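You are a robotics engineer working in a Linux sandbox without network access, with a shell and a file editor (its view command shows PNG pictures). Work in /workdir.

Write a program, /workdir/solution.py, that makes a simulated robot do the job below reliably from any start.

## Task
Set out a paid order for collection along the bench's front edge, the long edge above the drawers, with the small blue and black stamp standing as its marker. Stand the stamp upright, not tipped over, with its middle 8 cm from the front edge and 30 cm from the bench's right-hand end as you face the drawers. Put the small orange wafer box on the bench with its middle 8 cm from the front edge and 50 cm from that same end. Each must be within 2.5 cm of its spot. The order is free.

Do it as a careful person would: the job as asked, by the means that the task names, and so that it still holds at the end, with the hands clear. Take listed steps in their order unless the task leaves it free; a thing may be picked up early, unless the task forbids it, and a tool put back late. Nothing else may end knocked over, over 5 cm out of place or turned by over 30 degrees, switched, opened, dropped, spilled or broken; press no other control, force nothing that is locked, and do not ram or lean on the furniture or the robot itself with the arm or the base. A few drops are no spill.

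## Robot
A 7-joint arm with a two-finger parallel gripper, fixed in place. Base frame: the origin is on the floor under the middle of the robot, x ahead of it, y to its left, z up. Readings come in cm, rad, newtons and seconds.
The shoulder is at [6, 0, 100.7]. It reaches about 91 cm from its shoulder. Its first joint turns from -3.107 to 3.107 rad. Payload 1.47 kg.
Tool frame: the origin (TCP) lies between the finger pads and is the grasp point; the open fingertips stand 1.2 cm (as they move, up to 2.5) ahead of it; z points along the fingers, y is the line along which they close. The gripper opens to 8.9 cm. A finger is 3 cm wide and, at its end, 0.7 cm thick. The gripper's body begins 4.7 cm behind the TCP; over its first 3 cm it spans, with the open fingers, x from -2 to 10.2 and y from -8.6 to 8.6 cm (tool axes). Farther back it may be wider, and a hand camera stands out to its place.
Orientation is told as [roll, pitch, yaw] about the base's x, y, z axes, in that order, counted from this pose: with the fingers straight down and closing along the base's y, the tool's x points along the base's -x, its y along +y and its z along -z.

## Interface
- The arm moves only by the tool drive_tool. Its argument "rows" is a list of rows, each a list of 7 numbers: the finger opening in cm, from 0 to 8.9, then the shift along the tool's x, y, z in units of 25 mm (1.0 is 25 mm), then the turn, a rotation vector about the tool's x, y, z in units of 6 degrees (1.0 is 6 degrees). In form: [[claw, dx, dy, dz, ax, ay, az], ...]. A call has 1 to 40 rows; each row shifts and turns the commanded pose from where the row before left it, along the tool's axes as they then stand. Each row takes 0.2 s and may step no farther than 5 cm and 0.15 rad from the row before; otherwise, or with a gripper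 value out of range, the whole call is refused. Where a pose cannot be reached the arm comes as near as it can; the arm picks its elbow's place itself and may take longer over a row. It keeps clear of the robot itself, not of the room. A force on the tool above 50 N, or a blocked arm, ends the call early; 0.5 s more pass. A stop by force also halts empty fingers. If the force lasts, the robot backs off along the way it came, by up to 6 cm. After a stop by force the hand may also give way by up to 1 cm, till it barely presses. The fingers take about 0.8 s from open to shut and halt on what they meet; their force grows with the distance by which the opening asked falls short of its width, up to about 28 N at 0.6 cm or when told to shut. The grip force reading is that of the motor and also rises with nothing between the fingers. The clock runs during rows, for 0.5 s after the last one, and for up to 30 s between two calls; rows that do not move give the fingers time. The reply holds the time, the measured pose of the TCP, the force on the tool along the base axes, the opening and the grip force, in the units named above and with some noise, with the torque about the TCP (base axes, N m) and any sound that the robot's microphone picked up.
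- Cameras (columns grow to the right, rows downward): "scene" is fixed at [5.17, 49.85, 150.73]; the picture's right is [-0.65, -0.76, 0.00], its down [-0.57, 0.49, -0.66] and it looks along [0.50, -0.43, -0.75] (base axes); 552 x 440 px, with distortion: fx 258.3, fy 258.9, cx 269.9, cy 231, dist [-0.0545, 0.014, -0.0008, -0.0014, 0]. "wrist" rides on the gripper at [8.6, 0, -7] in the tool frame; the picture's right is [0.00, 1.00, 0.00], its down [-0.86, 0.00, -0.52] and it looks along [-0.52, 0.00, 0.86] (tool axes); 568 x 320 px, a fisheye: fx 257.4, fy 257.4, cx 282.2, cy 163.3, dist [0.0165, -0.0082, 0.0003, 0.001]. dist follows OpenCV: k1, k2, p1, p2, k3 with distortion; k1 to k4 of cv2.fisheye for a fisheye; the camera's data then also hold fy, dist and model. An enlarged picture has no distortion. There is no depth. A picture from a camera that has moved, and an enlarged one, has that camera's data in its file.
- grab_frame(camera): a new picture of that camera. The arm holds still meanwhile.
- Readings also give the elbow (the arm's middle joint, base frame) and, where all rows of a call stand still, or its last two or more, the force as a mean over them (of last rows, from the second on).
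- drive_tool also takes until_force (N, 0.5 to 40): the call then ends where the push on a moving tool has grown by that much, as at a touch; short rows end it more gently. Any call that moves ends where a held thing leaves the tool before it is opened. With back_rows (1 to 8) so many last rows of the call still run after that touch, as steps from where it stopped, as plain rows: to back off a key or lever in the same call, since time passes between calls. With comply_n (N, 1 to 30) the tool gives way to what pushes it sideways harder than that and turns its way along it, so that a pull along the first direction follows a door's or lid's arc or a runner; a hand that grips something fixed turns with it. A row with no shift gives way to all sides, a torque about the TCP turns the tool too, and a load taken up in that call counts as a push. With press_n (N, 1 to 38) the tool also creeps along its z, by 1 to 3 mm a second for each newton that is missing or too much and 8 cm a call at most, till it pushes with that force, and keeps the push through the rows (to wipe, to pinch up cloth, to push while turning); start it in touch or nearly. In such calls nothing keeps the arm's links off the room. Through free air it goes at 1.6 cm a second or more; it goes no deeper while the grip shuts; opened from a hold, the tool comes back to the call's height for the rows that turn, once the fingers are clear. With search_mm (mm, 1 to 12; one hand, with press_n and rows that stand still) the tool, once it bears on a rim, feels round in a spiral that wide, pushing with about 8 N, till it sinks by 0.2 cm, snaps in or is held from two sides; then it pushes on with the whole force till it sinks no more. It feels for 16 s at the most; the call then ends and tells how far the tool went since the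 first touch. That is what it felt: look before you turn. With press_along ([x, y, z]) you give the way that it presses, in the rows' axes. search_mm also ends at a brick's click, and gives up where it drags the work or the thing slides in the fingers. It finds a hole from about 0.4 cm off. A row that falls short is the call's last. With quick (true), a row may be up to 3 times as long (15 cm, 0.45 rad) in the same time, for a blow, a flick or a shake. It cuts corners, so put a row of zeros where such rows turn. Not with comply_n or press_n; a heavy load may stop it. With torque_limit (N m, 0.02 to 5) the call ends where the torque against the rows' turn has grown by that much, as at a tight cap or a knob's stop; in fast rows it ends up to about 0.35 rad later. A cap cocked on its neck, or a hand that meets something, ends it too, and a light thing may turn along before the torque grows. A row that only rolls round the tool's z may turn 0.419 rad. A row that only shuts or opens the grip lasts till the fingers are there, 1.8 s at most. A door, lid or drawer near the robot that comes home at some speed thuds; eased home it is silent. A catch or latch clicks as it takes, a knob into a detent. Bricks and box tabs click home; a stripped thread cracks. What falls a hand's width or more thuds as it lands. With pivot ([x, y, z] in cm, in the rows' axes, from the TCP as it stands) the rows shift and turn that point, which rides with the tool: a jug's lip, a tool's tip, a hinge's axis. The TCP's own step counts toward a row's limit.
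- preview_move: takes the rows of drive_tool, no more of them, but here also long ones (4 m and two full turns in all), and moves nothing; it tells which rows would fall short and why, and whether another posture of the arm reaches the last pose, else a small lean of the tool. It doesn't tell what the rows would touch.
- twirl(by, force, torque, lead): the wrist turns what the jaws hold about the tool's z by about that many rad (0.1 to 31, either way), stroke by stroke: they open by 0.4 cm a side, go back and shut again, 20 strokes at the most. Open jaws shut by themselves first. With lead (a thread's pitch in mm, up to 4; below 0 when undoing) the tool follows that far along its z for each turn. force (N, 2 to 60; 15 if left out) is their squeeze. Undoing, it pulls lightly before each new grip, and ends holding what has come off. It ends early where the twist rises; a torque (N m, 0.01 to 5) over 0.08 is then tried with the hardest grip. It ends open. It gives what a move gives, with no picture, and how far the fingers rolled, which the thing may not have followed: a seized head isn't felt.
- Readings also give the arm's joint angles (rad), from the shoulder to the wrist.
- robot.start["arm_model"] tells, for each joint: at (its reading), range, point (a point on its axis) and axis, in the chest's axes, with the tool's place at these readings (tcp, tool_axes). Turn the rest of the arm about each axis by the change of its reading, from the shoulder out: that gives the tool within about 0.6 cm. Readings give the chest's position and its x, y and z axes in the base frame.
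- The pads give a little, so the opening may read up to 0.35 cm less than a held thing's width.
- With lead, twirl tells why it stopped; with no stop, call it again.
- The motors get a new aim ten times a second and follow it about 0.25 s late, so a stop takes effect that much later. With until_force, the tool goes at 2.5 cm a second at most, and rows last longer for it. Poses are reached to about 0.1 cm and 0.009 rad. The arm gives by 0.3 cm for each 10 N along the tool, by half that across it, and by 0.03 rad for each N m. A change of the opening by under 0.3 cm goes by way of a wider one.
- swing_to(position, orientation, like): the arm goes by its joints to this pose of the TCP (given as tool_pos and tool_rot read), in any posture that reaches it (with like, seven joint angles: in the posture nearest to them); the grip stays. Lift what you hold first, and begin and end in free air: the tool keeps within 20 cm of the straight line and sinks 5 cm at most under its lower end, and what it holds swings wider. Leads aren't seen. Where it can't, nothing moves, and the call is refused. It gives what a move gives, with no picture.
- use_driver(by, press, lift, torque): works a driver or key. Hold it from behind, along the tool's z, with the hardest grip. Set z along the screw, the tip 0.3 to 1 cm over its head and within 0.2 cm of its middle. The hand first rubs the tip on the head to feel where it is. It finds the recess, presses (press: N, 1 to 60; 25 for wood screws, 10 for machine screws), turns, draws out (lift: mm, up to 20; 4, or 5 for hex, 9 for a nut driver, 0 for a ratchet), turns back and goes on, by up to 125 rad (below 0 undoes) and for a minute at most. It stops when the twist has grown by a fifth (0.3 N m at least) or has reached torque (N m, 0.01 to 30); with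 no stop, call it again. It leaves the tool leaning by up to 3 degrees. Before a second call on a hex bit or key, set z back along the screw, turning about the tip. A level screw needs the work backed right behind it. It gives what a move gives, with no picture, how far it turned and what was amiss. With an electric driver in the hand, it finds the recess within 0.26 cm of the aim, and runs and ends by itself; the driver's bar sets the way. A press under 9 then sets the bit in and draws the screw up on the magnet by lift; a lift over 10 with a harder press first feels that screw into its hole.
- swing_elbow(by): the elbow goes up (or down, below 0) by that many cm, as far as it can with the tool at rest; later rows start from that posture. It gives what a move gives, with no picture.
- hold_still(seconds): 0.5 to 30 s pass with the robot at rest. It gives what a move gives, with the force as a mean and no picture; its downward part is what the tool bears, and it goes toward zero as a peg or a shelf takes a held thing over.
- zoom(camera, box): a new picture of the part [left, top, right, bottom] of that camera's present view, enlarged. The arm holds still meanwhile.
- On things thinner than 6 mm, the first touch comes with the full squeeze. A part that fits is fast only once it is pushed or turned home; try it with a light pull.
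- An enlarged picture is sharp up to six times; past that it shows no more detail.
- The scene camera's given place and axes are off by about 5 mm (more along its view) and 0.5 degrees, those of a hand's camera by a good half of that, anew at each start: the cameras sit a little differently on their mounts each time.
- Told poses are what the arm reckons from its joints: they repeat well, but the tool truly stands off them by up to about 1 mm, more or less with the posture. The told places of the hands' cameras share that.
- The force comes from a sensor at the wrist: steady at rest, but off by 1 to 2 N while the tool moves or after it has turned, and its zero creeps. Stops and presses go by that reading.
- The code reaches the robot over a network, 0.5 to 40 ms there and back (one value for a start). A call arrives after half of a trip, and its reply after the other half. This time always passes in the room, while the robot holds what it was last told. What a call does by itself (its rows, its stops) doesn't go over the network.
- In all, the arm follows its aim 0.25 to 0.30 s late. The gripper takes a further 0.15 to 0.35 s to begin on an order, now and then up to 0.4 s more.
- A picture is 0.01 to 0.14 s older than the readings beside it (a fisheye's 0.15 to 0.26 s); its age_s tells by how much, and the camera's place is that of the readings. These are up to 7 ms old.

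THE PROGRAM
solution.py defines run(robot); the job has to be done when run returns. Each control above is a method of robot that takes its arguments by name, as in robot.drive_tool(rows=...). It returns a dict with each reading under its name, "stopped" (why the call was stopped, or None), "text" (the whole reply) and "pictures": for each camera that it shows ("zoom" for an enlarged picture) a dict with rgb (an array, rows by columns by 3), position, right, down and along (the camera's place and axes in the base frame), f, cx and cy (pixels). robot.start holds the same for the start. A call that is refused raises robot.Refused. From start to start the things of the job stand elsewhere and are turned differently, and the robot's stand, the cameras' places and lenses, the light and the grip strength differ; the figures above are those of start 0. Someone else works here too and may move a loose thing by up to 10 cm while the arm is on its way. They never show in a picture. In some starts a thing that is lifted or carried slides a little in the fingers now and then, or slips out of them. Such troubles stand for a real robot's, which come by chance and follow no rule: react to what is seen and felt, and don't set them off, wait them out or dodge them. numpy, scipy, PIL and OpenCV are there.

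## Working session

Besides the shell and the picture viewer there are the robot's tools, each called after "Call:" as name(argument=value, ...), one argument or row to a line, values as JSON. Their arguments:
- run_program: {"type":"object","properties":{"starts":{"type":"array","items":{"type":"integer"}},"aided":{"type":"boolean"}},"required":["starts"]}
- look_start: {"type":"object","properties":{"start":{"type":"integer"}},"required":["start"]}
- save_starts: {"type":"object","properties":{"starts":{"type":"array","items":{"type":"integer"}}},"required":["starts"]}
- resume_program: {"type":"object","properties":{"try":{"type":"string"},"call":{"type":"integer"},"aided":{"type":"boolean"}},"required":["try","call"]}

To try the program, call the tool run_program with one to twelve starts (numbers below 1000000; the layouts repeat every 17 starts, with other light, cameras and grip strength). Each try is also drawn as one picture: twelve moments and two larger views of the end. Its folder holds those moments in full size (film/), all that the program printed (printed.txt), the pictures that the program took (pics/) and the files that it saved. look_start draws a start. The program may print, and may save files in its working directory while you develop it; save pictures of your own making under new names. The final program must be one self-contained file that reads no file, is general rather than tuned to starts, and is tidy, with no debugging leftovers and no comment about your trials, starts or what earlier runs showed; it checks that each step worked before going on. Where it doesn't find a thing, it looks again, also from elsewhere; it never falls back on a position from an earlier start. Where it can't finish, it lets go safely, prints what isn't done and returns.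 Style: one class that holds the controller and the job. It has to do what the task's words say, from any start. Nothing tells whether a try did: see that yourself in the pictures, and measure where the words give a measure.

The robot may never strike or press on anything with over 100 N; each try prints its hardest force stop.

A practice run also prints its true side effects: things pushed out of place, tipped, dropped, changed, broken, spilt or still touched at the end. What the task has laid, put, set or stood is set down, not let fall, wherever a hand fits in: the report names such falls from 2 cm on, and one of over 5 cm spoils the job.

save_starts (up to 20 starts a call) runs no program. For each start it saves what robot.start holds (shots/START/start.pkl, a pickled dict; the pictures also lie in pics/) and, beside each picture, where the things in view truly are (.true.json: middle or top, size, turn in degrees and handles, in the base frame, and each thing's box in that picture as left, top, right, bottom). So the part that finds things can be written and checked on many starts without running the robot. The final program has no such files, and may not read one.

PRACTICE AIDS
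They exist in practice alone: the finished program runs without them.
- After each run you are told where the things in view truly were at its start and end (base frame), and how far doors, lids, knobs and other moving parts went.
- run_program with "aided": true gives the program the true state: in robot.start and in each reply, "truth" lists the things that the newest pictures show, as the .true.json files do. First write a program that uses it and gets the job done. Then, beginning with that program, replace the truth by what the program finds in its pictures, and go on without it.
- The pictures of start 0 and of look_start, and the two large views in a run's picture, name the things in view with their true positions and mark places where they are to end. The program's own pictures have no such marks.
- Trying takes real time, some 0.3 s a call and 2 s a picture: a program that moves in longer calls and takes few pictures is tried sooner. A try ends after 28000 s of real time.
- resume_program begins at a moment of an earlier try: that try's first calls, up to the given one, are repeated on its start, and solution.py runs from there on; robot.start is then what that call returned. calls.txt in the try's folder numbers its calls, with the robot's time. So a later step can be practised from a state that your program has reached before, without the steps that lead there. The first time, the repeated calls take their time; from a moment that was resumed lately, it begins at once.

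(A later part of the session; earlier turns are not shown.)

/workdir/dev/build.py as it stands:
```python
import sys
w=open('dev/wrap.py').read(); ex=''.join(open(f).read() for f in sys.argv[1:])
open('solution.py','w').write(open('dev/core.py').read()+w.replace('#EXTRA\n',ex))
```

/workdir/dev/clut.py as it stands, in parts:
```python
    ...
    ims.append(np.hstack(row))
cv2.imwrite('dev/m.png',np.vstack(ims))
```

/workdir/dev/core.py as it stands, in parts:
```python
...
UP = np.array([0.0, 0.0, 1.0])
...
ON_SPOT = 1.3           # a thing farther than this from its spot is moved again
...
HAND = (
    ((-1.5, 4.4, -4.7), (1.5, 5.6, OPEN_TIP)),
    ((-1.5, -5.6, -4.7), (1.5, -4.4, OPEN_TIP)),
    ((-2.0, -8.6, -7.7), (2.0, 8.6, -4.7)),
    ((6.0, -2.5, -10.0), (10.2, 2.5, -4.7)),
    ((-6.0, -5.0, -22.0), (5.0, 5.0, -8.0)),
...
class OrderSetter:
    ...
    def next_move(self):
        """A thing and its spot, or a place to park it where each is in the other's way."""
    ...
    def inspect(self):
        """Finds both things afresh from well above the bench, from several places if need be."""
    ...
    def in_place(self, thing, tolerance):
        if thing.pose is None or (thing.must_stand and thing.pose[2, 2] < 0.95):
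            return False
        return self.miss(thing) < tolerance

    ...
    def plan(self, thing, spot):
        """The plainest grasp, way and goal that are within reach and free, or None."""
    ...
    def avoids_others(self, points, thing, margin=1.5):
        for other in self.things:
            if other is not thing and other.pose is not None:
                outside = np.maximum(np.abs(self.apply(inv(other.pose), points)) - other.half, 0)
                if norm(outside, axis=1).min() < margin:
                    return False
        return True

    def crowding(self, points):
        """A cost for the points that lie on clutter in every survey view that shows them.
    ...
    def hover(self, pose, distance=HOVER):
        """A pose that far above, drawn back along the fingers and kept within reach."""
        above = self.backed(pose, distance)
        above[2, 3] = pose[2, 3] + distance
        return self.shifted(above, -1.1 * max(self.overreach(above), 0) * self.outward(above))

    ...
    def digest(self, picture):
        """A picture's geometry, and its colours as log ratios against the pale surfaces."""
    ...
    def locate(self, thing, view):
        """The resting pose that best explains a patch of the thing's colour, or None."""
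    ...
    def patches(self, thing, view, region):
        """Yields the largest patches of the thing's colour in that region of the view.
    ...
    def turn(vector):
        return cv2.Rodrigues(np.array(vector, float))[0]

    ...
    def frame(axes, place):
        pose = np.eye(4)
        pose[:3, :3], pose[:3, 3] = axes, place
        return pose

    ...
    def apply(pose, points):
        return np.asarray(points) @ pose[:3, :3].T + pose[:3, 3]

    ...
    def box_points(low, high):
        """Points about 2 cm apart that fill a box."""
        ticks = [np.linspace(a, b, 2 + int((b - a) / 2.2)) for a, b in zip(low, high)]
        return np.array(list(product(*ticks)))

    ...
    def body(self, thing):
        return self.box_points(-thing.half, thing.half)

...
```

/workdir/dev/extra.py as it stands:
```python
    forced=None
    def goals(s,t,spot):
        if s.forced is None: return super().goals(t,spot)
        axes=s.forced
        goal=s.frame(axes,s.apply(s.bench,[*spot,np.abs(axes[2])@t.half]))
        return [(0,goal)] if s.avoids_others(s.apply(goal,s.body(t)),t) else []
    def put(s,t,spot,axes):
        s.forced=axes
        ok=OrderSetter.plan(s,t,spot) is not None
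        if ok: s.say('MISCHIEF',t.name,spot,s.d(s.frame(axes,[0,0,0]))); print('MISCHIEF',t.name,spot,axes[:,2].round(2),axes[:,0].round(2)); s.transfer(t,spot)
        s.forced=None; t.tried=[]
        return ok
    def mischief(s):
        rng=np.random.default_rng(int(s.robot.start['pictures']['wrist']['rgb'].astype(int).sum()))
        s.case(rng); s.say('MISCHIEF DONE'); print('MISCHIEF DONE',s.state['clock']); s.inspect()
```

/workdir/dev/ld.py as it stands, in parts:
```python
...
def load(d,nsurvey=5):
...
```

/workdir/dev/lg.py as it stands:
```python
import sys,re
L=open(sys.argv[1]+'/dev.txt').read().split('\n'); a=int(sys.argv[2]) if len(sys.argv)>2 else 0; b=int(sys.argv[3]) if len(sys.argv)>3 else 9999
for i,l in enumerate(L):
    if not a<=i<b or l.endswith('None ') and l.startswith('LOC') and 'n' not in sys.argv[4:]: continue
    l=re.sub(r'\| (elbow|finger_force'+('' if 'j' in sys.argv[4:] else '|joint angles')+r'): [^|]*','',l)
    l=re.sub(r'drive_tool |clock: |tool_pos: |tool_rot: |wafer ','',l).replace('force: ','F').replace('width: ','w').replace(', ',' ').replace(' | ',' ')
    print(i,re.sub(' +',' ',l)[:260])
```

```bash
cd /workdir && for s in 11 14 0 7 13; do echo "== $s"; python dev/lg.py runs/010_start$s | sed -n '/MISCHIEF DONE/,$p' | grep -E 'LOC.*stamp' | head -1 | cut -c1-200; done; echo; python dev/lg.py runs/010_start11 | sed -n '/MISCHIEF stamp/,$p' | grep -vE 'LOC.* (box|stamp) None' | cut -c1-170 | head -130
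```

```text
== 11
51 LOC 12 stamp [70.18 -0.24 81.82] yaw 140 z [0.64 0.77 0. ] [([69.8 0.0 81.7] -40.0 90)]
== 14
53 LOC 12 stamp [68.01 -4.95 83.62] yaw 89 z [0. 0. 1.] [([67.9 -5.1 83.6] -90.0 0)]
== 0
47 LOC 11 stamp [72.07 -0.37 81.79] yaw 138 z [0.67 0.74 0. ] [([72.0 -0.3 81.7] -43.0 90)]
== 7
34 LOC 7 stamp [ 76.29 -19.51 83.63] yaw 90 z [0. 0. 1.] [([76.1 -19.8 83.6] -90.0 0)]
== 13
55 LOC 14 stamp [66.84 9.23 81.79] yaw -158 z [-0.38 0.92 0. ] [([67.0 9.2 81.7] 22.0 90)]

26 MISCHIEF stamp [13.3 25.7] [0. 0. 0.] yaw 146 z [0.5 0.74 0.45]
27 PLAN stamp [13.3 25.7] cost 1.33 w 6.2 grasp [69.53 -7.25 84.72] yaw 0 z [ 0.71 0. -0.71] last [68.41 4.73 86.72] yaw 56 z [-0.17 -0.26 -0.95] n 3 0.1s
28  47.0 [61.01 -7.39 96.68] [-0.005 0.789 3.138] F[0.4 -0.1 -0.1] w8.88 
29 LOC 6 box [70.66 25.72 81.62] yaw 90 z [0. 0. 1.] [([70.6 26.1 81.5] -90.0 0)]
30 LOC 6 stamp [69.28 -7.16 83.72] yaw 91 z [0. 0. 1.] [([69.0 -7.2 83.6] -90.0 0)]
31 PLAN stamp [13.3 25.7] cost 1.38 w 6.2 grasp [69.28 -7.16 84.72] yaw 1 z [ 0.71 0.01 -0.71] last [68.41 4.73 86.72] yaw 56 z [-0.17 -0.26 -0.95] n 3 0.1s
32  51.9 [64.95 -7.07 88.86] [-0.002 0.784 -3.128] F[0.1 0.1 0.2] w8.88 
34 LOC 7 stamp [69.25 -7.05 83.72] yaw 90 z [0. 0. 1.] [([69.0 -7.2 83.6] -90.0 0)]
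35  55.5 [69.24 -7.12 84.73] [-0.002 0.784 -3.119] F[0.2 -0.2 0.0] w8.88 
36 TRK 8 stamp [69.17 -7.03 83.74] yaw 91 z [-0. -0. 1.] [([69.0 -7.2 83.6] -90.0 0)]
37  58.1 [69.23 -7.11 84.75] [-0.002 0.784 -3.119] F[0.0 0.2 -0.1] w6.2 
38  59.2 [69.31 -7.16 87.68] [0.009 0.785 -3.12] F[0.2 -0.1 -0.6] w6.2 
39 TRK 9 stamp [69.35 -6.99 86.8 ] yaw 91 z [-0.07 0.01 1. ] [([69.1 -7.1 86.5] -90.0 0)]
40  62.5 [68.87 -1.23 88.63] [0.271 0.206 -2.62] F[0.1 0.1 -0.6] w6.2 
41 TRK 10 stamp [68.38 -1.48 87.92] yaw 117 z [0.39 0.44 0.81] [([68.2 -1.8 87.7] -64.0 36)]
42  65.0 [68.32 4.74 86.6] [0.0 -0.314 -2.173] F[0.2 0.0 -0.1] w0.0 stopped in row 7: the held thing left the tool; the commanded pose is now the measured one
43  67.0 [68.33 4.78 86.69] [0.0 -0.314 -2.173] F[0.2 0.0 0.1] w8.88 
44  68.7 [69.4 6.25 92.35] [0.0 -0.314 -2.173] F[0.0 0.2 0.0] w8.88 
45  69.9 [69.0 6.73 94.63] [0.002 -0.314 -2.173] F[0.1 0.0 0.3] w8.88 
47 LOC 11 stamp [69.83 0.18 81.82] yaw 139 z [0.65 0.76 0. ] [([69.8 0.0 81.7] -40.0 90)]
48 MISCHIEF DONE
49  73.3 [62.62 16.41 110.16] [0.0 0.58 -3.14] F[0.4 0.0 0.1] w8.88 
50 LOC 12 box [70.76 26.07 81.62] yaw -90 z [0. 0. 1.] [([70.6 26.1 81.5] -90.0 0)]
51 LOC 12 stamp [70.18 -0.24 81.82] yaw 140 z [0.64 0.77 0. ] [([69.8 0.0 81.7] -40.0 90)]
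52 PLAN box [ 8. 50.] cost 1.08 w 6.0 grasp [70.76 26.07 83.06] yaw 90 z [ 0. 0.42 -0.91] last [62.61 28.3 86.06] yaw 90 z [-0. 0.42 -0.91] n 2 0.2s
53 PLAN box [ 8. 50.] cost 1.08 w 6.0 grasp [70.76 26.07 83.06] yaw 90 z [ 0. 0.42 -0.91] last [62.61 28.3 86.06] yaw 90 z [-0. 0.42 -0.91] n 2 0.2s
54  77.6 [70.73 20.9 95.0] [-0.007 0.438 -1.573] F[0.2 -0.2 0.1] w8.88 
55 LOC 13 box [70.46 26.25 81.62] yaw 90 z [0. 0. 1.] [([70.6 26.1 81.5] -90.0 0)]
57 PLAN box [ 8. 50.] cost 0.96 w 6.0 grasp [70.46 26.25 83.06] yaw 90 z [-0. 0.42 -0.91] last [62.61 28.3 86.06] yaw 90 z [-0. 0.42 -0.91] n 2 0.1s
58  81.6 [70.45 23.75 88.56] [0.004 0.433 -1.567] F[-0.2 -0.3 -0.2] w8.88 
59 LOC 14 box [70.47 26.27 81.62] yaw -90 z [0. 0. 1.] [([70.6 26.1 81.5] -90.0 0)]
61  85.2 [70.51 26.32 83.1] [0.005 0.433 -1.567] F[0.0 0.4 0.1] w8.88 
62 TRK 15 box [70.47 26.31 81.73] yaw 90 z [0. 0. 1.] [([70.6 26.1 81.5] -90.0 0)]
63  87.3 [70.49 26.36 83.13] [0.003 0.438 -1.567] F[-0.3 0.3 0.0] w5.88 
64  88.5 [70.5 26.14 86.01] [-0.005 0.435 -1.573] F[0.1 0.4 -1.2] w5.88 
65 TRK 16 box [70.27 26.18 84.36] yaw 90 z [0.01 0. 1. ] [([70.5 25.9 84.4] -90.0 0)]
66  91.4 [62.51 28.35 86.07] [0.004 0.436 -1.567] F[0.3 0.5 -0.2] w0.0 stopped in row 7: the held thing left the tool; the commanded pose is now the measured one
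67  93.4 [62.51 28.36 86.08] [0.004 0.436 -1.567] F[0.1 0.3 -0.3] w8.84 
68  95.1 [62.53 25.81 91.48] [0.003 0.437 -1.569] F[0.2 0.4 0.0] w8.84 
69  96.3 [62.47 24.74 94.65] [0.003 0.437 -1.569] F[0.1 0.4 0.0] w8.84 
70 LOC 17 box [65.09 27.7 81.62] yaw -89 z [0. 0. 1.] [([65.3 27.5 81.5] -90.0 0)]
72  99.9 [62.62 16.41 110.12] [0.0 0.579 -3.136] F[-0.2 0.5 0.3] w8.84 
73 LOC 18 box [65.43 27.4 81.62] yaw 91 z [0. 0. 1.] [([65.3 27.5 81.5] -90.0 0)]
74 LOC 18 stamp [70.18 -0.27 81.82] yaw 140 z [0.64 0.77 0. ] [([69.8 0.0 81.7] -40.0 90)]
75 PLAN box [ 8. 50.] cost 0.89 w 6.0 grasp [65.43 27.4 82.94] yaw -89 z [-0. 0.26 -0.97] last [62.61 28.3 85.94] yaw -90 z [-0. 0.26 -0.97] n 2 0.2s
76 PLAN box [ 8. 50.] cost 0.89 w 6.0 grasp [65.43 27.4 82.94] yaw -89 z [-0. 0.26 -0.97] last [62.61 28.3 85.94] yaw -90 z [-0. 0.26 -0.97] n 2 0.2s
77  104.2 [65.53 24.16 94.93] [-0.004 -0.26 1.58] F[0.1 0.7 0.0] w8.84 
78 LOC 19 box [65.42 27.23 81.62] yaw 91 z [0. 0. 1.] [([65.3 27.5 81.5] -90.0 0)]
80 PLAN box [ 8. 50.] cost 0.78 w 6.0 grasp [65.42 27.23 82.94] yaw -89 z [-0. 0.26 -0.97] last [62.61 28.3 85.94] yaw -90 z [-0. 0.26 -0.97] n 2 0.1s
81  107.8 [65.37 25.72 88.73] [-0.004 -0.26 1.581] F[0.0 -0.2 0.3] w8.84 
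82 LOC 20 box [65.4 27.32 81.62] yaw 91 z [0. 0. 1.] [([65.3 27.5 81.5] -90.0 0)]
84  111.1 [65.32 27.26 82.97] [0.007 -0.267 1.579] F[0.3 0.1 -0.4] w8.84 
85 TRK 21 box [65.42 27.41 81.67] yaw 91 z [-0. -0. 1.] [([65.3 27.5 81.5] -90.0 0)]
86  113.5 [65.32 27.26 83.0] [0.005 -0.267 1.579] F[0.3 0.2 -0.1] w5.88 
87  114.6 [65.42 27.19 85.9] [0.003 -0.258 1.58] F[-0.1 0.1 -0.9] w5.88 
88 TRK 22 box [65.57 27.4 84.4 ] yaw 91 z [-0. 0. 1.] [([65.4 27.4 84.4] -90.0 0)]
89  116.5 [62.61 28.38 85.96] [0.0 -0.26 1.572] F[0.2 -0.1 -1.2] w5.88 
90 TRK 23 box [62.72 28.53 84.46] yaw 90 z [-0.01 0. 1. ] [([62.6 28.6 84.5] -90.0 0)]
91  118.4 [62.57 28.13 84.63] [0.005 -0.269 1.564] F[-0.2 0.2 -0.4] w5.88 
92  120.9 [62.55 28.09 82.98] [0.005 -0.267 1.564] F[0.3 0.1 0.2] w5.88 stopped in row 10: the force on the tool changed by as much as was asked; the commanded pose now l
93 TRK 24 box [62.69 28.28 81.48] yaw 90 z [-0. -0. 1.] [([62.5 28.3 81.5] -91.0 0)]
94  122.6 [62.55 28.09 82.98] [0.005 -0.267 1.564] F[-0.1 0.1 0.1] w5.88 stopped in row 3: the force on the tool changed by as much as was asked; the commanded pose now l
95  123.9 [62.55 28.09 82.98] [0.005 -0.267 1.564] F[-0.2 0.2 -0.2] w8.88 
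96  125.5 [62.56 26.5 88.78] [0.005 -0.267 1.564] F[0.1 -0.2 0.1] w8.88 
97  127.0 [62.6 25.05 94.63] [0.005 -0.269 1.564] F[-0.3 0.0 0.0] w8.88 
98 LOC 25 box [62.7 28.16 81.62] yaw 90 z [0. 0. 1.] [([62.5 28.3 81.5] -91.0 0)]
100 PLAN stamp [ 8. 30.] cost 3.66 w 6.2 grasp [70.82 0.5 82.62] yaw -130 z [ 0. 0. -1.] last [62.26 9.24 85.62] yaw -70 z [ 0. -0. -1.] n 3 0.1s
101 PLAN stamp [ 8. 30.] cost 3.66 w 6.2 grasp [70.82 0.5 82.62] yaw -130 z [ 0. 0. -1.] last [62.26 9.24 85.62] yaw -70 z [ 0. -0. -1.] n 3 0.1s
102  129.9 [70.82 0.52 94.73] [0.002 0.002 0.876] F[-0.2 -0.1 -0.2] w8.88 
104 LOC 26 stamp [70.47 0.71 81.82] yaw 140 z [0.64 0.77 0. ] [([69.8 0.0 81.7] -40.0 90)]
105 PLAN stamp [ 8. 30.] cost 3.63 w 6.2 grasp [71.11 1.48 82.62] yaw -130 z [ 0. 0. -1.] last [62.26 9.23 85.62] yaw -70 z [ 0. -0. -1.] n 3 0.1s
106  133.9 [71.09 1.43 88.55] [0.002 0.002 0.885] F[0.2 -0.1 0.1] w8.88 
109  135.8 [71.09 1.48 94.55] [0.002 0.002 0.885] F[0.0 0.1 0.1] w8.88 
110  136.7 [71.11 1.39 94.58] [0.002 0.002 0.885] F[0.3 0.0 0.1] w8.88 
111 PLAN stamp [ 8. 30.] cost 3.62 w 6.2 grasp [71.11 1.48 82.62] yaw -130 z [ 0. 0. -1.] last [62.26 9.23 85.62] yaw -70 z [ 0. -0. -1.] n 3 0.1s
112  137.8 [71.12 1.53 94.7] [-0.004 -0.005 0.876] F[0.2 -0.2 -0.2] w8.88 
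114 LOC 28 stamp [70.4 0.5 81.82] yaw 140 z [0.64 0.77 0. ] [([69.8 0.0 81.7] -40.0 90)]
115 PLAN stamp [ 8. 30.] cost 3.62 w 6.2 grasp [71.04 1.27 82.62] yaw -130 z [ 0. 0. -1.] last [62.26 9.23 85.62] yaw -70 z [-0. -0. -1.] n 3 0.1s
116  141.5 [71.02 1.2 88.56] [0.003 0.003 0.885] F[0.1 0.4 0.3] w8.88 
119  143.4 [71.11 1.21 94.58] [0.002 0.003 0.885] F[-0.1 0.2 0.3] w8.88 
120  144.4 [71.0 1.21 94.64] [0.003 0.003 0.885] F[0.0 0.3 0.1] w8.88 
121 PLAN stamp [ 8. 30.] cost 3.89 w 6.2 grasp [71.04 1.27 82.94] yaw -130 z [ 0.16 0.2 -0.97] last [62.26 9.23 85.94] yaw -70 z [-0.09 0.24 -0.97] n 3 0.1s
122  145.8 [69.0 -1.08 94.94] [-0.002 -0.258 0.88] F[0.0 0.4 0.0] w8.88 
125  147.4 [63.01 -1.0 97.91] [0.0 -0.258 0.88] F[-0.3 0.0 0.1] w8.88 
128  148.9 [69.1 -1.05 94.94] [0.0 -0.256 0.88] F[0.5 0.5 0.2] w8.88 
129  153.4 [62.49 16.38 110.14] [-0.001 0.588 3.136] F[0.0 0.1 -0.2] w8.88 
130 LOC 32 box [62.75 28.35 81.62] yaw 90 z [0. 0. 1.] [([62.5 28.3 81.5] -91.0 0)]
131 LOC 32 stamp [70.14 -0.17 81.82] yaw 140 z [0.65 0.76 0. ] [([69.8 0.0 81.7] -40.0 90)]
132 PLAN stamp [ 8. 30.] cost 3.74 w 6.2 grasp [70.79 0.59 82.62] yaw 50 z [ 0. 0. -1.] last [62.27 9.24 85.62] yaw 110 z [-0. -0. -1.] n 3 0.1s
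133 PLAN stamp [ 8. 30.] cost 3.74 w 6.2 grasp [70.79 0.59 82.62] yaw 50 z [ 0. 0. -1.] last [62.27 9.24 85.62] yaw 110 z [-0. -0. -1.] n 3 0.1s
134  156.6 [70.73 0.48 94.51] [-0.003 -0.002 -2.272] F[0.3 0.2 0.2] w8.88 
136 LOC 33 stamp [69.79 0.05 81.82] yaw 140 z [0.64 0.77 0. ] [([69.8 0.0 81.7] -40.0 90)]
137 PLAN stamp [ 8. 30.] cost 3.62 w 6.2 grasp [70.43 0.82 82.62] yaw 50 z [ 0. 0. -1.] last [62.26 9.24 85.62] yaw 110 z [ 0. 0. -1.] n 3 0.1s
138  160.3 [70.46 0.96 88.65] [-0.003 -0.004 -2.265] F[0.4 0.2 0.1] w8.88 
140 LOC 34 stamp [69.86 0.25 81.82] yaw 140 z [0.64 0.77 0. ] [([69.8 0.0 81.7] -40.0 90)]
141  164.0 [70.5 0.76 82.71] [0.0 0.003 -2.264] F[-0.3 0.1 -0.1] w8.88 
142 TRK 35 stamp [69.78 0.19 81.8 ] yaw 140 z [0.64 0.77 0. ] [([69.8 0.0 81.7] -40.0 90)]
143  166.1 [70.5 0.75 82.73] [0.0 0.002 -2.265] F[-0.3 0.0 -0.2] w6.2 
144  167.3 [70.39 0.84 85.61] [0.002 0.005 -2.274] F[-0.4 0.2 -0.5] w6.2 
145 TRK 36 stamp [69.72 0.29 84.57] yaw 140 z [0.64 0.76 0.01] [([69.8 0.1 84.6] -41.0 90)]
146  169.4 [66.42 4.99 85.6] [0.0 -0.002 -1.738] F[-0.1 0.1 -0.8] w6.2 
147 TRK 37 stamp [66.09 4.18 84.6 ] yaw 170 z [0.17 0.99 0. ] [([66.2 4.1 84.6] -10.0 90)]
148  171.6 [62.22 9.27 85.58] [-0.001 0.005 -1.223] F[-0.5 -0.2 -1.1] w6.2 
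149 TRK 38 stamp [62.32 8.42 84.6 ] yaw -160 z [-0.34 0.94 0.01] [([62.5 8.4 84.6] 20.0 90)]
150  173.4 [62.47 9.14 84.32] [-0.003 -0.012 -1.217] F[-0.1 -0.1 -0.5] w6.2 
151  175.6 [62.56 9.15 82.92] [0.0 -0.014 -1.217] F[0.3 0.0 1.0] w6.2 stopped in row 9: the force on the tool changed by as much as was asked; the commanded pose now lies
152 TRK 39 stamp [62.71 8.26 81.7 ] yaw -160 z [-0.34 0.94 -0. ] [([62.8 8.2 81.7] 20.0 88)]
153  177.1 [62.52 9.14 82.92] [0.0 -0.014 -1.217] F[-0.1 -0.1 0.6] w6.2 stopped in row 3: the force on the tool changed by as much as was asked; the commanded pose now li
154  178.7 [62.53 9.14 82.93] [0.0 -0.014 -1.217] F[0.0 0.0 -0.2] w8.88 
155  180.4 [62.51 9.19 88.97] [0.002 -0.014 -1.217] F[-0.1 0.2 -0.2] w8.88 
156  181.8 [62.4 9.27 94.6] [0.0 -0.014 -1.217] F[-0.2 -0.1 0.0] w8.88 
158 LOC 40 stamp [62.61 8.37 81.82] yaw -159 z [-0.35 0.94 0. ] [([62.8 8.3 81.7] 20.0 90)]
159 PLAN stamp [ 8. 30.] cost 2.20 w 6.2 grasp [62.26 9.31 83.07] yaw -69 z [ 0.25 -0.66 -0.71] last [61.53 7.67 87.72] yaw -150 z [ 0.61 0.35 -0.71] n 3 0.1s
160 PLAN stamp [ 8. 30.] cost 2.20 w 6.2 grasp [62.26 9.31 83.07] yaw -69 z [ 0.25 -0.66 -0.71] last [61.53 7.67 87.72] yaw -150 z [ 0.61 0.35 -0.71] n 3 0.1s
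161  188.0 [59.31 17.27 95.08] [0.005 0.784 1.934] F[-0.2 0.3 -0.4] w8.88 
163 LOC 41 stamp [62.97 7.97 81.82] yaw -160 z [-0.35 0.94 0. ] [([62.8 8.3 81.7] 20.0 90)]
164 PLAN stamp [ 8. 30.] cost 1.93 w 6.2 grasp [62.62 8.91 83.07] yaw -70 z [ 0.25 -0.66 -0.71] last [61.53 7.67 87.72] yaw -150 z [ 0.61 0.35 -0.71] n 3 0.1s
165  193.0 [61.18 12.87 87.25] [0.007 0.785 1.937] F[0.5 0.3 0.2] w8.88 
167 LOC 42 stamp [63.01 8.21 81.82] yaw -160 z [-0.35 0.94 0. ] [([62.8 8.3 81.7] 20.0 90)]
168  196.4 [62.56 8.9 83.09] [-0.004 0.785 1.924] F[-0.3 -0.4 0.0] w8.88 
169 TRK 43 stamp [62.94 8.34 81.96] yaw -160 z [-0.35 0.94 -0. ] [([62.8 8.3 81.7] 20.0 90)]
170  198.6 [62.56 8.89 83.12] [-0.004 0.785 1.924] F[-0.4 -0.1 0.0] w6.2 
171  199.7 [62.71 8.94 86.0] [-0.004 0.785 1.924] F[-0.4 0.1 -0.3] w6.2 
172 TRK 44 stamp [63.05 8.35 85.07] yaw -159 z [-0.35 0.94 0. ] [([62.9 8.3 84.6] 20.0 90)]
173  202.6 [62.01 8.3 89.33] [-0.574 0.002 1.22] F[-0.3 0.1 -0.6] w6.2 
174 TRK 45 stamp [62.89 8.33 88.45] yaw 160 z [-0.12 0.8 0.59] [([62.8 8.4 88.1] -20.0 54)]
175  205.5 [61.57 7.68 87.71] [0.007 -0.787 0.52] F[0.0 -0.4 -0.7] w6.2 
176 TRK 46 stamp [62.46 8.08 87.08] yaw 120 z [ 0. -0. 1.] [([62.6 8.3 87.1] -60.0 1)]
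177  207.5 [61.73 7.92 85.99] [-0.005 -0.784 0.531] F[-0.2 0.1 0.0] w6.2 
178  210.1 [61.75 7.93 84.18] [-0.007 -0.784 0.532] F[-0.1 -0.3 1.0] w6.2 stopped in row 10: the force on the tool changed by as much as was asked; the commanded pose now
```

```bash
cd /workdir && cat > dev/show.py <<'E'
import sys; sys.path.insert(0,'dev'); from ld import *
j,L=load(sys.argv[1]); t=j.things[int(sys.argv[2])]; ims=[]
for i in map(int,sys.argv[3:]):
    e=L[i]; j.state=e['st']; v=j.digest(e['pic']); im=e['pic']['rgb'][:,:,::-1].copy(); m=v.colours[t.colour]>1
    o=im.copy(); o[m]=o[m]//2+np.uint8([0,127,0]); o[~v.valid]//=3
    print(i,[(p.area,round(p.whole,2)) for p in j.patches(t,v,v.valid)],j.locate(t,v) is not None)
    ims.append(np.vstack([im,o]))
cv2.imwrite('dev/m.png',np.hstack(ims))
E
python dev/show.py runs/010_start11 1 26 27 30 31
```

```text
26 [(np.int64(3557), 1.0), (np.int64(572), 1.0)] True
27 [(np.int64(6491), 1.0), (np.int64(1388), 1.0)] False
30 [(np.int64(3097), 1.0), (np.int64(1368), 1.0)] False
31 [(np.int64(2253), 1.0), (np.int64(1031), 1.0)] True
```

View /workdir/dev/m.png

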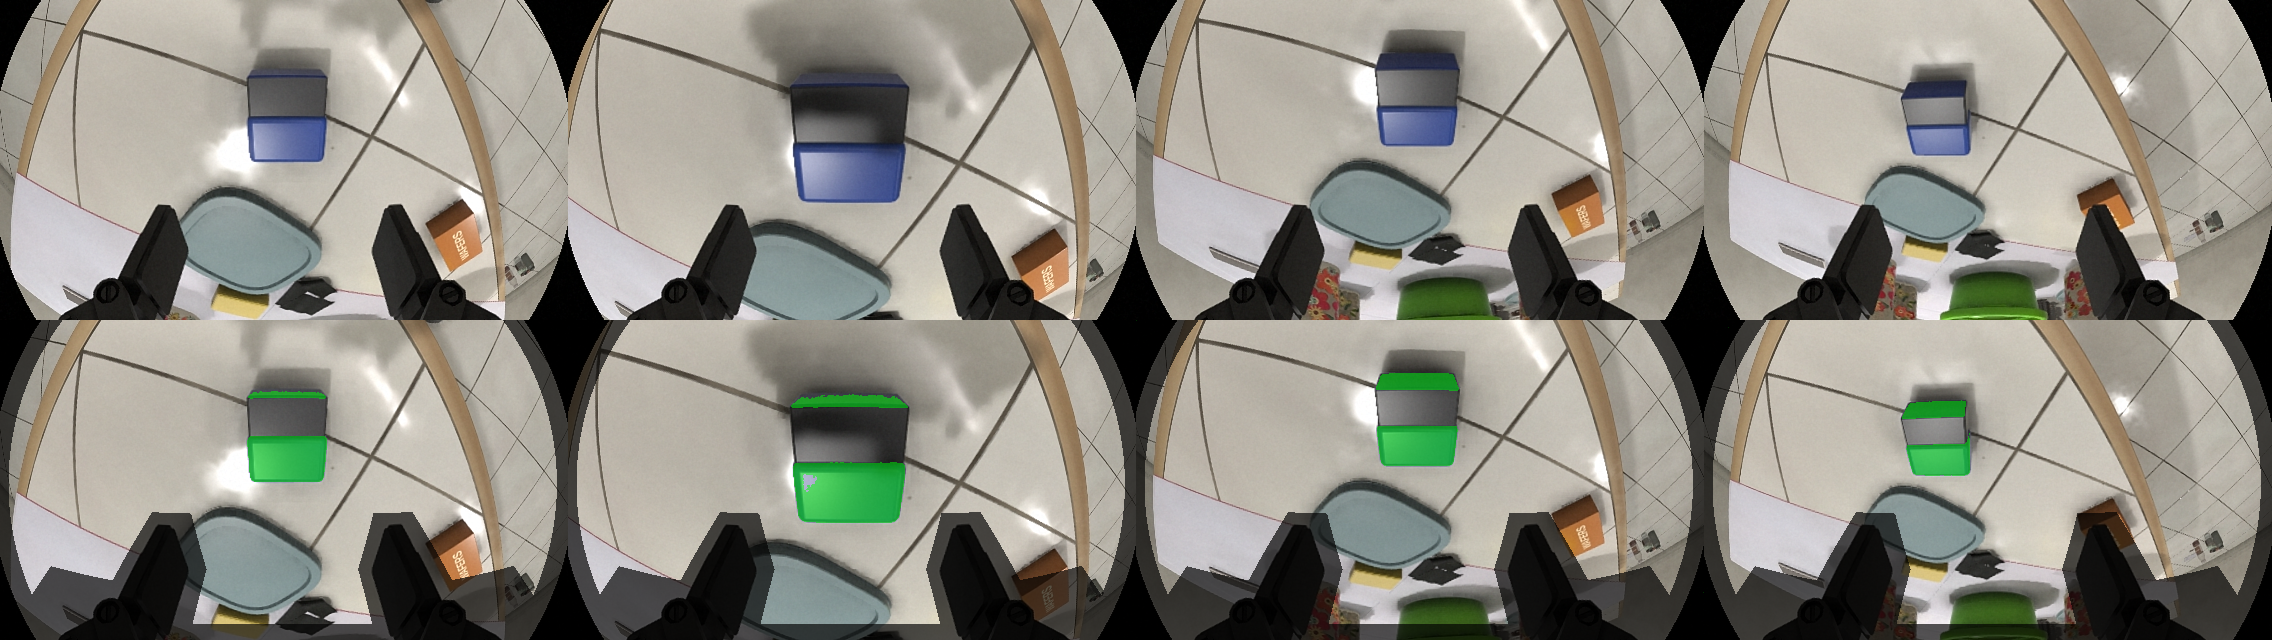

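```bash
cd /workdir && cat > /tmp/e.py <<'E'
import sys; sys.path.insert(0,'dev'); from ed import ed
ed(('''                    cost = effort + abs(lean) + 38 * cant ** 2 + 0.2 * abs(shift)
                    held = inv(self.frame(square, point)) @ thing.pose
''','''                    held = inv(self.frame(square, point)) @ thing.pose
                    cost = effort + abs(lean) + 38 * cant ** 2 + 0.2 * abs(shift)
                    if self.apply(inv(held), CAMERA)[2] < -thing.half[2]:
                        cost += 0.6     # a tipped thing is hard to make out from its underside
'''),
('''FINGERS_DOWN = np.diag([-1.0, 1.0, -1.0])
''','''FINGERS_DOWN = np.diag([-1.0, 1.0, -1.0])
CAMERA = np.array([8.6, 0.0, -7.0])     # roughly, in the tool frame
'''))
E
python /tmp/e.py; cat > dev/case_block.py <<'E'
    def case(s,rng):
        w,t=s.things
        def put(x,spot):
            y=rng.uniform(-.4,.4)
            r=any(s.put(x,np.array(spot,float),s.turn((y+f)*UP)) for f in (np.pi/2,-np.pi/2)); s.inspect(); return r
        put(t,(17,20)); put(w,(5,29)); put(t,(11,50))
E
python dev/build.py dev/extra.py dev/case_block.py
```

```text
(no output)
```

Call:
run_program(
  starts=[4,6,10,15],
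  aided=true,
)

```text
start 4: the program ran to its end; ended at 224 s after 148 calls; force stops 0; side effects: none; picture: runs/011_start4/film.png
truly, at the start (base frame, cm): self-inking stamp middle [70.0, -9.7, 83.6], turned -90.0 degrees; bench corner top [64.0, 20.0, 80.0], turned -90.0 degrees; wafer box middle [56.5, 29.0, 81.5], turned -90.0 degrees
truly, at the end (base frame, cm): self-inking stamp middle [62.3, 13.3, 83.6], turned -90.0 degrees; bench corner top [64.0, 20.0, 80.0], turned -90.0 degrees; wafer box middle [62.6, 33.6, 81.5], turned 90.0 degrees; loose canister lid middle [85.3, 15.5, 80.6], turned -82.0 degrees
truly, parts that move: top tool cabinet drawer slides from 0 (shut) to 455 (open) mm: 0 at the start, 0 to 0 on the way, 0 at the end; second tool cabinet drawer slides from 0 (shut) to 455 (open) mm: 0 at the start, 0 to 0 on the way, 0 at the end
bench [ 54.42 -16.51  80.26] 0.02
felt 80.02
MISCHIEF stamp [17. 20.] [0. 0. 1.] [-0.14  0.99  0.  ]
MISCHIEF wafer box [ 5. 29.] [0. 0. 1.] [0.04 1.   0.  ]
MISCHIEF stamp [11. 50.] [0. 0. 1.] [-0.29  0.96  0.  ]
MISCHIEF DONE 139.4
The stamp slipped or was stopped on the way; setting it down.
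The stamp slipped or was stopped on the way; setting it down.
The wafer box is set out, 0.4 cm from its spot.
The stamp is set out, 0.0 cm from its spot.

start 6: the program ran to its end; ended at 234 s after 154 calls; force stops 0; side effects: none; picture: runs/011_start6/film.png
truly, at the start (base frame, cm): self-inking stamp middle [71.0, 0.8, 83.6], turned -90.0 degrees; bench corner top [64.0, 10.0, 80.0], turned -90.0 degrees; wafer box middle [71.0, 20.1, 81.5], turned -90.0 degrees
truly, at the end (base frame, cm): self-inking stamp middle [62.6, 3.2, 83.6], turned -91.0 degrees; bench corner top [64.0, 10.0, 80.0], turned -90.0 degrees; wafer box middle [62.7, 23.2, 81.5], turned -90.0 degrees; loose canister lid middle [85.3, 5.5, 80.6], turned -82.0 degrees; black strap middle [85.6, 18.6, 80.4], its own corners [[92.1, 18.8, 80.1], [90.9, 21.5, 80.1], [82.2, 22.4, 80.3], [85.0, 22.2, 80.5]], 90% lying open; small black cloth middle [88.3, 22.7, 80.2], its own corners [[84.5, 25.4, 80.1], [86.4, 18.9, 80.5], [92.2, 19.9, 80.3], [90.2, 26.6, 80.3]], 100% lying open; sponge middle [95.0, 13.6, 81.2]
truly, parts that move: second tool cabinet drawer slides from 0 (shut) to 455 (open) mm: 0 at the start, 0 to 0 on the way, 0 at the end; third tool cabinet drawer slides from 0 (shut) to 455 (open) mm: 0 at the start, 0 to 0 on the way, 0 at the end
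bench [ 54.42 -26.6   80.21] 0.04
felt 80.06
MISCHIEF stamp [17. 20.] [0. 0. 1.] [0.06 1.   0.  ]
MISCHIEF wafer box [ 5. 29.] [0. 0. 1.] [0.23 0.97 0.  ]
The wafer box was not where the hand aimed; aiming again.
MISCHIEF stamp [11. 50.] [0. 0. 1.] [-0.04  1.    0.  ]
MISCHIEF DONE 142.8
The wafer box is set out, 0.4 cm from its spot.
The stamp is set out, 0.2 cm from its spot.

start 10: the program ran to its end; ended at 252 s after 163 calls; force stops 0; side effects: none; picture: runs/011_start10/film.png
truly, at the start (base frame, cm): self-inking stamp middle [72.7, -0.4, 83.6], turned -90.0 degrees; bench corner top [64.0, 15.0, 80.0], turned -90.0 degrees; wafer box middle [57.1, 19.2, 81.5], turned -90.0 degrees
truly, at the end (base frame, cm): self-inking stamp middle [62.1, 8.3, 83.6], turned -90.0 degrees; bench corner top [64.0, 15.0, 80.0], turned -90.0 degrees; wafer box middle [62.1, 28.4, 81.5], turned 90.0 degrees; loose canister lid middle [85.3, 10.5, 80.6], turned -82.0 degrees
truly, parts that move: second tool cabinet drawer slides from 0 (shut) to 455 (open) mm: 0 at the start, 0 to 0 on the way, 0 at the end
bench [ 54.15 -21.54  80.28] 0.07
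felt 80.05
MISCHIEF stamp [17. 20.] [0. 0. 1.] [-0.35  0.94  0.  ]
MISCHIEF wafer box [ 5. 29.] [0. 0. 1.] [-0.36  0.93  0.  ]
MISCHIEF stamp [11. 50.] [0. 0. 1.] [0.16 0.99 0.  ]
MISCHIEF DONE 151.9
The wafer box is set out, 0.3 cm from its spot.
The stamp is set out, 0.1 cm from its spot.

start 15: the program ran to its end; ended at 239 s after 154 calls; force stops 0; side effects: none; picture: runs/011_start15/film.png
truly, at the start (base frame, cm): self-inking stamp middle [70.7, -9.7, 83.6], turned -90.0 degrees; bench corner top [64.0, 20.0, 80.0], turned -90.0 degrees; wafer box middle [56.3, 21.1, 81.5], turned -90.0 degrees
truly, at the end (base frame, cm): self-inking stamp middle [63.0, 13.1, 83.6], turned 90.0 degrees; bench corner top [64.0, 20.0, 80.0], turned -90.0 degrees; wafer box middle [63.0, 33.0, 81.5], turned 89.0 degrees; loose canister lid middle [85.3, 15.5, 80.6], turned -82.0 degrees; black strap middle [85.6, 28.6, 80.4], its own corners [[92.1, 28.8, 80.1], [90.9, 31.5, 80.1], [82.2, 32.4, 80.3], [85.0, 32.2, 80.5]], 90% lying open; small black cloth middle [88.3, 32.7, 80.2], its own corners [[84.5, 35.4, 80.1], [86.4, 28.9, 80.5], [92.2, 29.9, 80.3], [90.2, 36.6, 80.3]], 100% lying open; sponge middle [95.0, 23.6, 81.2]
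truly, parts that move: second tool cabinet drawer slides from 0 (shut) to 455 (open) mm: 0 at the start, 0 to 0 on the way, 0 at the end
bench [ 54.35 -16.8   79.69] -0.32
felt 79.98
MISCHIEF stamp [17. 20.] [0. 0. 1.] [-0.31  0.95  0.  ]
MISCHIEF wafer box [ 5. 29.] [0. 0. 1.] [-0.06  1.    0.  ]
MISCHIEF stamp [11. 50.] [0. 0. 1.] [-0.25  0.97  0.  ]
MISCHIEF DONE 136.3
The wafer box is set out, 0.6 cm from its spot.
The stamp is set out, 0.6 cm from its spot.
```

```bash
cd /workdir && cat > dev/truth.py <<'E'
import json,glob,numpy as np
def layout(s):
    T=json.load(open(sorted(glob.glob(f'shots/{s%17}/pics/*scene*.true.json'))[0]))
    T=T if isinstance(T,list) else T.get('things',T)
    g=lambda n:[x for x in T if n in x['name']][0]
    c=g('bench corner'); c=np.array(c.get('top') or c.get('centre'))-[10,37,0]
    return c,np.array(g('wafer')['centre']),np.array(g('stamp')['centre'])
E
cat > dev/cb.py <<'E'
import sys; sys.path.insert(0,'dev'); from ld import *; from truth import *
E={}
for d in sys.argv[1:]:
    s=int(d.split('start')[1]); b=pickle.load(open(d+'/log2.pkl','rb'))['bench']; c=layout(s)[0]
    E[s]=[*(b[:2,3]-c[:2]),*((b@[8,40,0,1])[:2]-c[:2]-[8,40])]
for s in sorted(E): print(s,np.array(E[s]))
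E=np.array(list(E.values())); print(E.mean(0),E.std(0))
E
python dev/cb.py runs/006* runs/007* runs/008* runs/009* runs/010* runs/011*; nproc
```

```text
0 [0.1  0.42 0.21 0.4 ]
1 [ 0.15  0.09 -0.03  0.13]
3 [-0.1  -0.08 -0.03 -0.09]
4 [0.42 0.49 0.41 0.49]
5 [1.18 0.87 1.17 0.87]
6 [0.42 0.4  0.39 0.41]
7 [0.42 0.32 0.22 0.36]
8 [0.66 0.48 0.66 0.48]
9 [0.38 0.19 0.51 0.16]
10 [0.15 0.46 0.1  0.47]
11 [0.61 0.3  0.61 0.3 ]
12 [0.01 0.42 0.14 0.39]
13 [0.04 0.43 0.16 0.4 ]
14 [0.38 0.39 0.38 0.39]
15 [0.35 0.2  0.57 0.15]
16 [0.02 0.21 0.36 0.14]
102 [-0.12 -0.19 -0.28 -0.16]
104 [0.57 0.44 0.37 0.48]
105 [0.37 0.38 0.37 0.38]
108 [0.16 0.13 0.14 0.13]
[0.31 0.32 0.32 0.31] [0.3  0.22 0.3  0.22]
2
```

```bash
cd /workdir && cat > dev/mc.py <<'E'
import os; os.environ['OMP_NUM_THREADS']='1'; os.environ['OPENBLAS_NUM_THREADS']='1'
import sys; sys.path.insert(0,'dev'); from ld import *; from truth import *
from multiprocessing import Pool
def one(d):
    s=int(d.split('start')[1]); j,L=load(d); c,w,st=layout(s); rng=np.random.default_rng(s); out=[]; n=0; costs=[]
    base=[j.frame(j.turn(np.pi/2*UP),[*p[:2],j.height+t.half[2]]) for p,t in zip((w,st),j.things)]
    for k in (0,1):
        for r in (6,10):
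          for a in np.radians(np.arange(0,360,30)):
            for t,p in zip(j.things,base): t.pose=p.copy()
            if k==1: j.things[0].pose=j.bench@j.frame(j.turn(np.pi/2*UP),[8,50,1.5])
            t=j.things[k]; t.pose=j.frame(j.turn(rng.uniform(-.3,.3)*UP)@t.pose[:3,:3],t.pose[:3,3]+[r*np.cos(a),r*np.sin(a),0])
            b=t.pose[:2,3]-c[:2]
            if b.min()<1 or not j.avoids_others(j.apply(t.pose,j.body(t)),t,0.1): continue
            P=j.apply(t.pose,j.body(t))[:,:2]-c[:2]
            if (np.abs(P-[31.3,32.5])**3).sum(1).min()<8.3**3: continue
            n+=1; m=j.next_move()
            if m is None and not j.in_place(t,ON_SPOT): out.append((t.name[:5],b.round().tolist()))
            elif m is not None:
                p=j.plan(*m); costs.append(p.cost)
    return f'{s%17} c={c[:2]} n={n} cost>3: {np.sum(np.array(costs)>3)} none: {out}'
D={}
for d in sorted(glob.glob('runs/00[6-9]*')+glob.glob('runs/01*')): D[int(d.split('start')[1])%17]=d
with Pool(4) as p:
    for r in p.imap(one,[D[k] for k in sorted(D)]): print(r,flush=True)
E
time python dev/mc.py
```

```text
0 c=[ 54. -22.] n=42 cost>3: 2 none: []
1 c=[ 59. -27.] n=35 cost>3: 0 none: []
2 c=[ 54. -17.] n=41 cost>3: 0 none: []
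3 c=[ 59. -17.] n=37 cost>3: 2 none: []
4 c=[ 54. -17.] n=35 cost>3: 0 none: []
5 c=[ 54. -27.] n=46 cost>3: 5 none: []
6 c=[ 54. -27.] n=38 cost>3: 3 none: []
7 c=[ 59. -27.] n=35 cost>3: 0 none: []
8 c=[ 49. -27.] n=44 cost>3: 0 none: []
9 c=[ 54. -17.] n=37 cost>3: 0 none: []
10 c=[ 54. -22.] n=33 cost>3: 0 none: []
11 c=[ 54. -22.] n=46 cost>3: 3 none: []
12 c=[ 54. -27.] n=42 cost>3: 0 none: []
13 c=[ 54. -17.] n=37 cost>3: 0 none: []
14 c=[ 54. -27.] n=45 cost>3: 0 none: []
15 c=[ 54. -17.] n=35 cost>3: 0 none: []
16 c=[ 54. -27.] n=42 cost>3: 7 none: []
real	1m39.894s
user	3m13.870s
sys	0m1.122s
```

```bash
cd /workdir && cat > /tmp/e.py <<'E'
import sys; sys.path.insert(0,'dev'); from ed import ed
ed(('''cut.mean() - breadth / 2))''','''cut.mean() - breadth / 2 - TRIM_INSET))'''),
('''ATTEMPTS = 12''','''TRIM_INSET = 0.3        # the trim's colour ends this far inside the bench's edge
ATTEMPTS = 12'''))
E
python /tmp/e.py; cat > dev/jar.py <<'E'
import sys; sys.path.insert(0,'dev'); from ld import *; from truth import *
d=sys.argv[1]; j,L=load(d); t=j.things[0]; c=layout(int(d.split('start')[1]))[0]
seen={}
for e in L:
    for x in e['truth'] or []: seen[x['name']]=x
for n,x in seen.items():
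    if 'centre' in x: print(n,np.array(x['centre'])-c,x.get('size'))
for b in ((8,60),(12,64),(12,68),(17,59),(17,64),(17,69),(21,60),(22,66),(26,56),(26,62)):
    t.pose=j.bench@j.frame(j.turn(np.pi/2*UP),[*b,1.5]); p=j.plan(t,t.spot)
    if p is None: print(b,None); continue
    parts=[round((j.crowding(j.apply(p.grasp,j.box_points(*h)))/.5)**2) for h in HAND]
    hv=[round((j.crowding(j.apply(j.hover(p.grasp),j.box_points(*h)))/.5)**2) for h in HAND]
    print(b,f'{p.cost:.1f}',p.grasp[:3,2],p.grasp[:3,0],parts,hv)
cv2.imwrite('dev/m.png',np.hstack([cv2.resize(cv2.imread(f),None,fx=1.6,fy=1.6) for f in sorted(glob.glob('shots/16/pics/*scene.png')+glob.glob('shots/5/pics/*scene.png'))]))
E
python dev/jar.py runs/007_start16
```

```text
self-inking stamp [ 8.  30.1  3.6] [6.2, 3.4, 7.2]
wafer box [ 8.6 50.3  1.5] [11.0, 6.0, 3.0]
bucket lid [23.2 79.8 18.1] [25.9, 25.9, 4.2]
round flowered jar [22.9 80.2  8.6] [17.2, 17.2, 17.2]
loose canister lid [31.3 32.5  0.6] [17.3, 15.9, 1.3]
black strap [31.6 45.6  0.4] None
small black cloth [34.3 49.7  0.2] None
sponge [41.  40.6  1.2] None
top tool cabinet drawer [ 29.7  45.  -13. ] None
second tool cabinet drawer [ 29.7  45.  -26.2] None
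square flowered canister [60.9 38.5  9.1] [16.2, 14.9, 18.2]
food bucket [46.5 68.6  5.8] [27.8, 27.8, 11.6]
round pink lid [47.1 68.2  4.7] [17.7, 17.7, 1.8]
see-through lid [32.3 97.9  0.6] [16.1, 16.1, 1.3]
(8, 60) 1.3 [ 0.01  0.64 -0.77] [0.01 0.77 0.64] [0, 0, 0, 0, 0] [0, 0, 0, 14, 0]
(12, 64) 1.4 [ 0.01  0.71 -0.71] [0.01 0.71 0.71] [0, 0, 0, 0, 0] [0, 0, 0, 10, 6]
(12, 68) 2.0 [ 0.01  0.77 -0.64] [0.01 0.64 0.77] [0, 0, 0, 0, 0] [0, 0, 0, 10, 5]
(17, 59) 1.2 [ 0.    0.57 -0.82] [-0.01 -0.82 -0.57] [0, 0, 0, 0, 0] [0, 0, 5, 0, 6]
(17, 64) 1.9 [ 0.    0.57 -0.82] [-0.01 -0.82 -0.57] [0, 0, 0, 0, 2] [0, 0, 5, 0, 16]
(17, 69) 4.7 [ 0.01  0.82 -0.57] [0.   0.57 0.82] [0, 0, 0, 8, 0] [0, 0, 0, 14, 3]
(21, 60) 2.7 [ 0.01  0.64 -0.77] [0.01 0.77 0.64] [0, 0, 0, 0, 7] [2, 0, 6, 8, 13]
(22, 66) 4.1 [ 0.08  0.82 -0.57] [-0.1   0.57  0.81] [0, 0, 0, 2, 5] [1, 0, 4, 1, 10]
(26, 56) 5.8 [ 0.23  0.5  -0.84] [-0.12  0.87  0.48] [0, 0, 0, 0, 16] [1, 0, 8, 2, 11]
(26, 62) None
```

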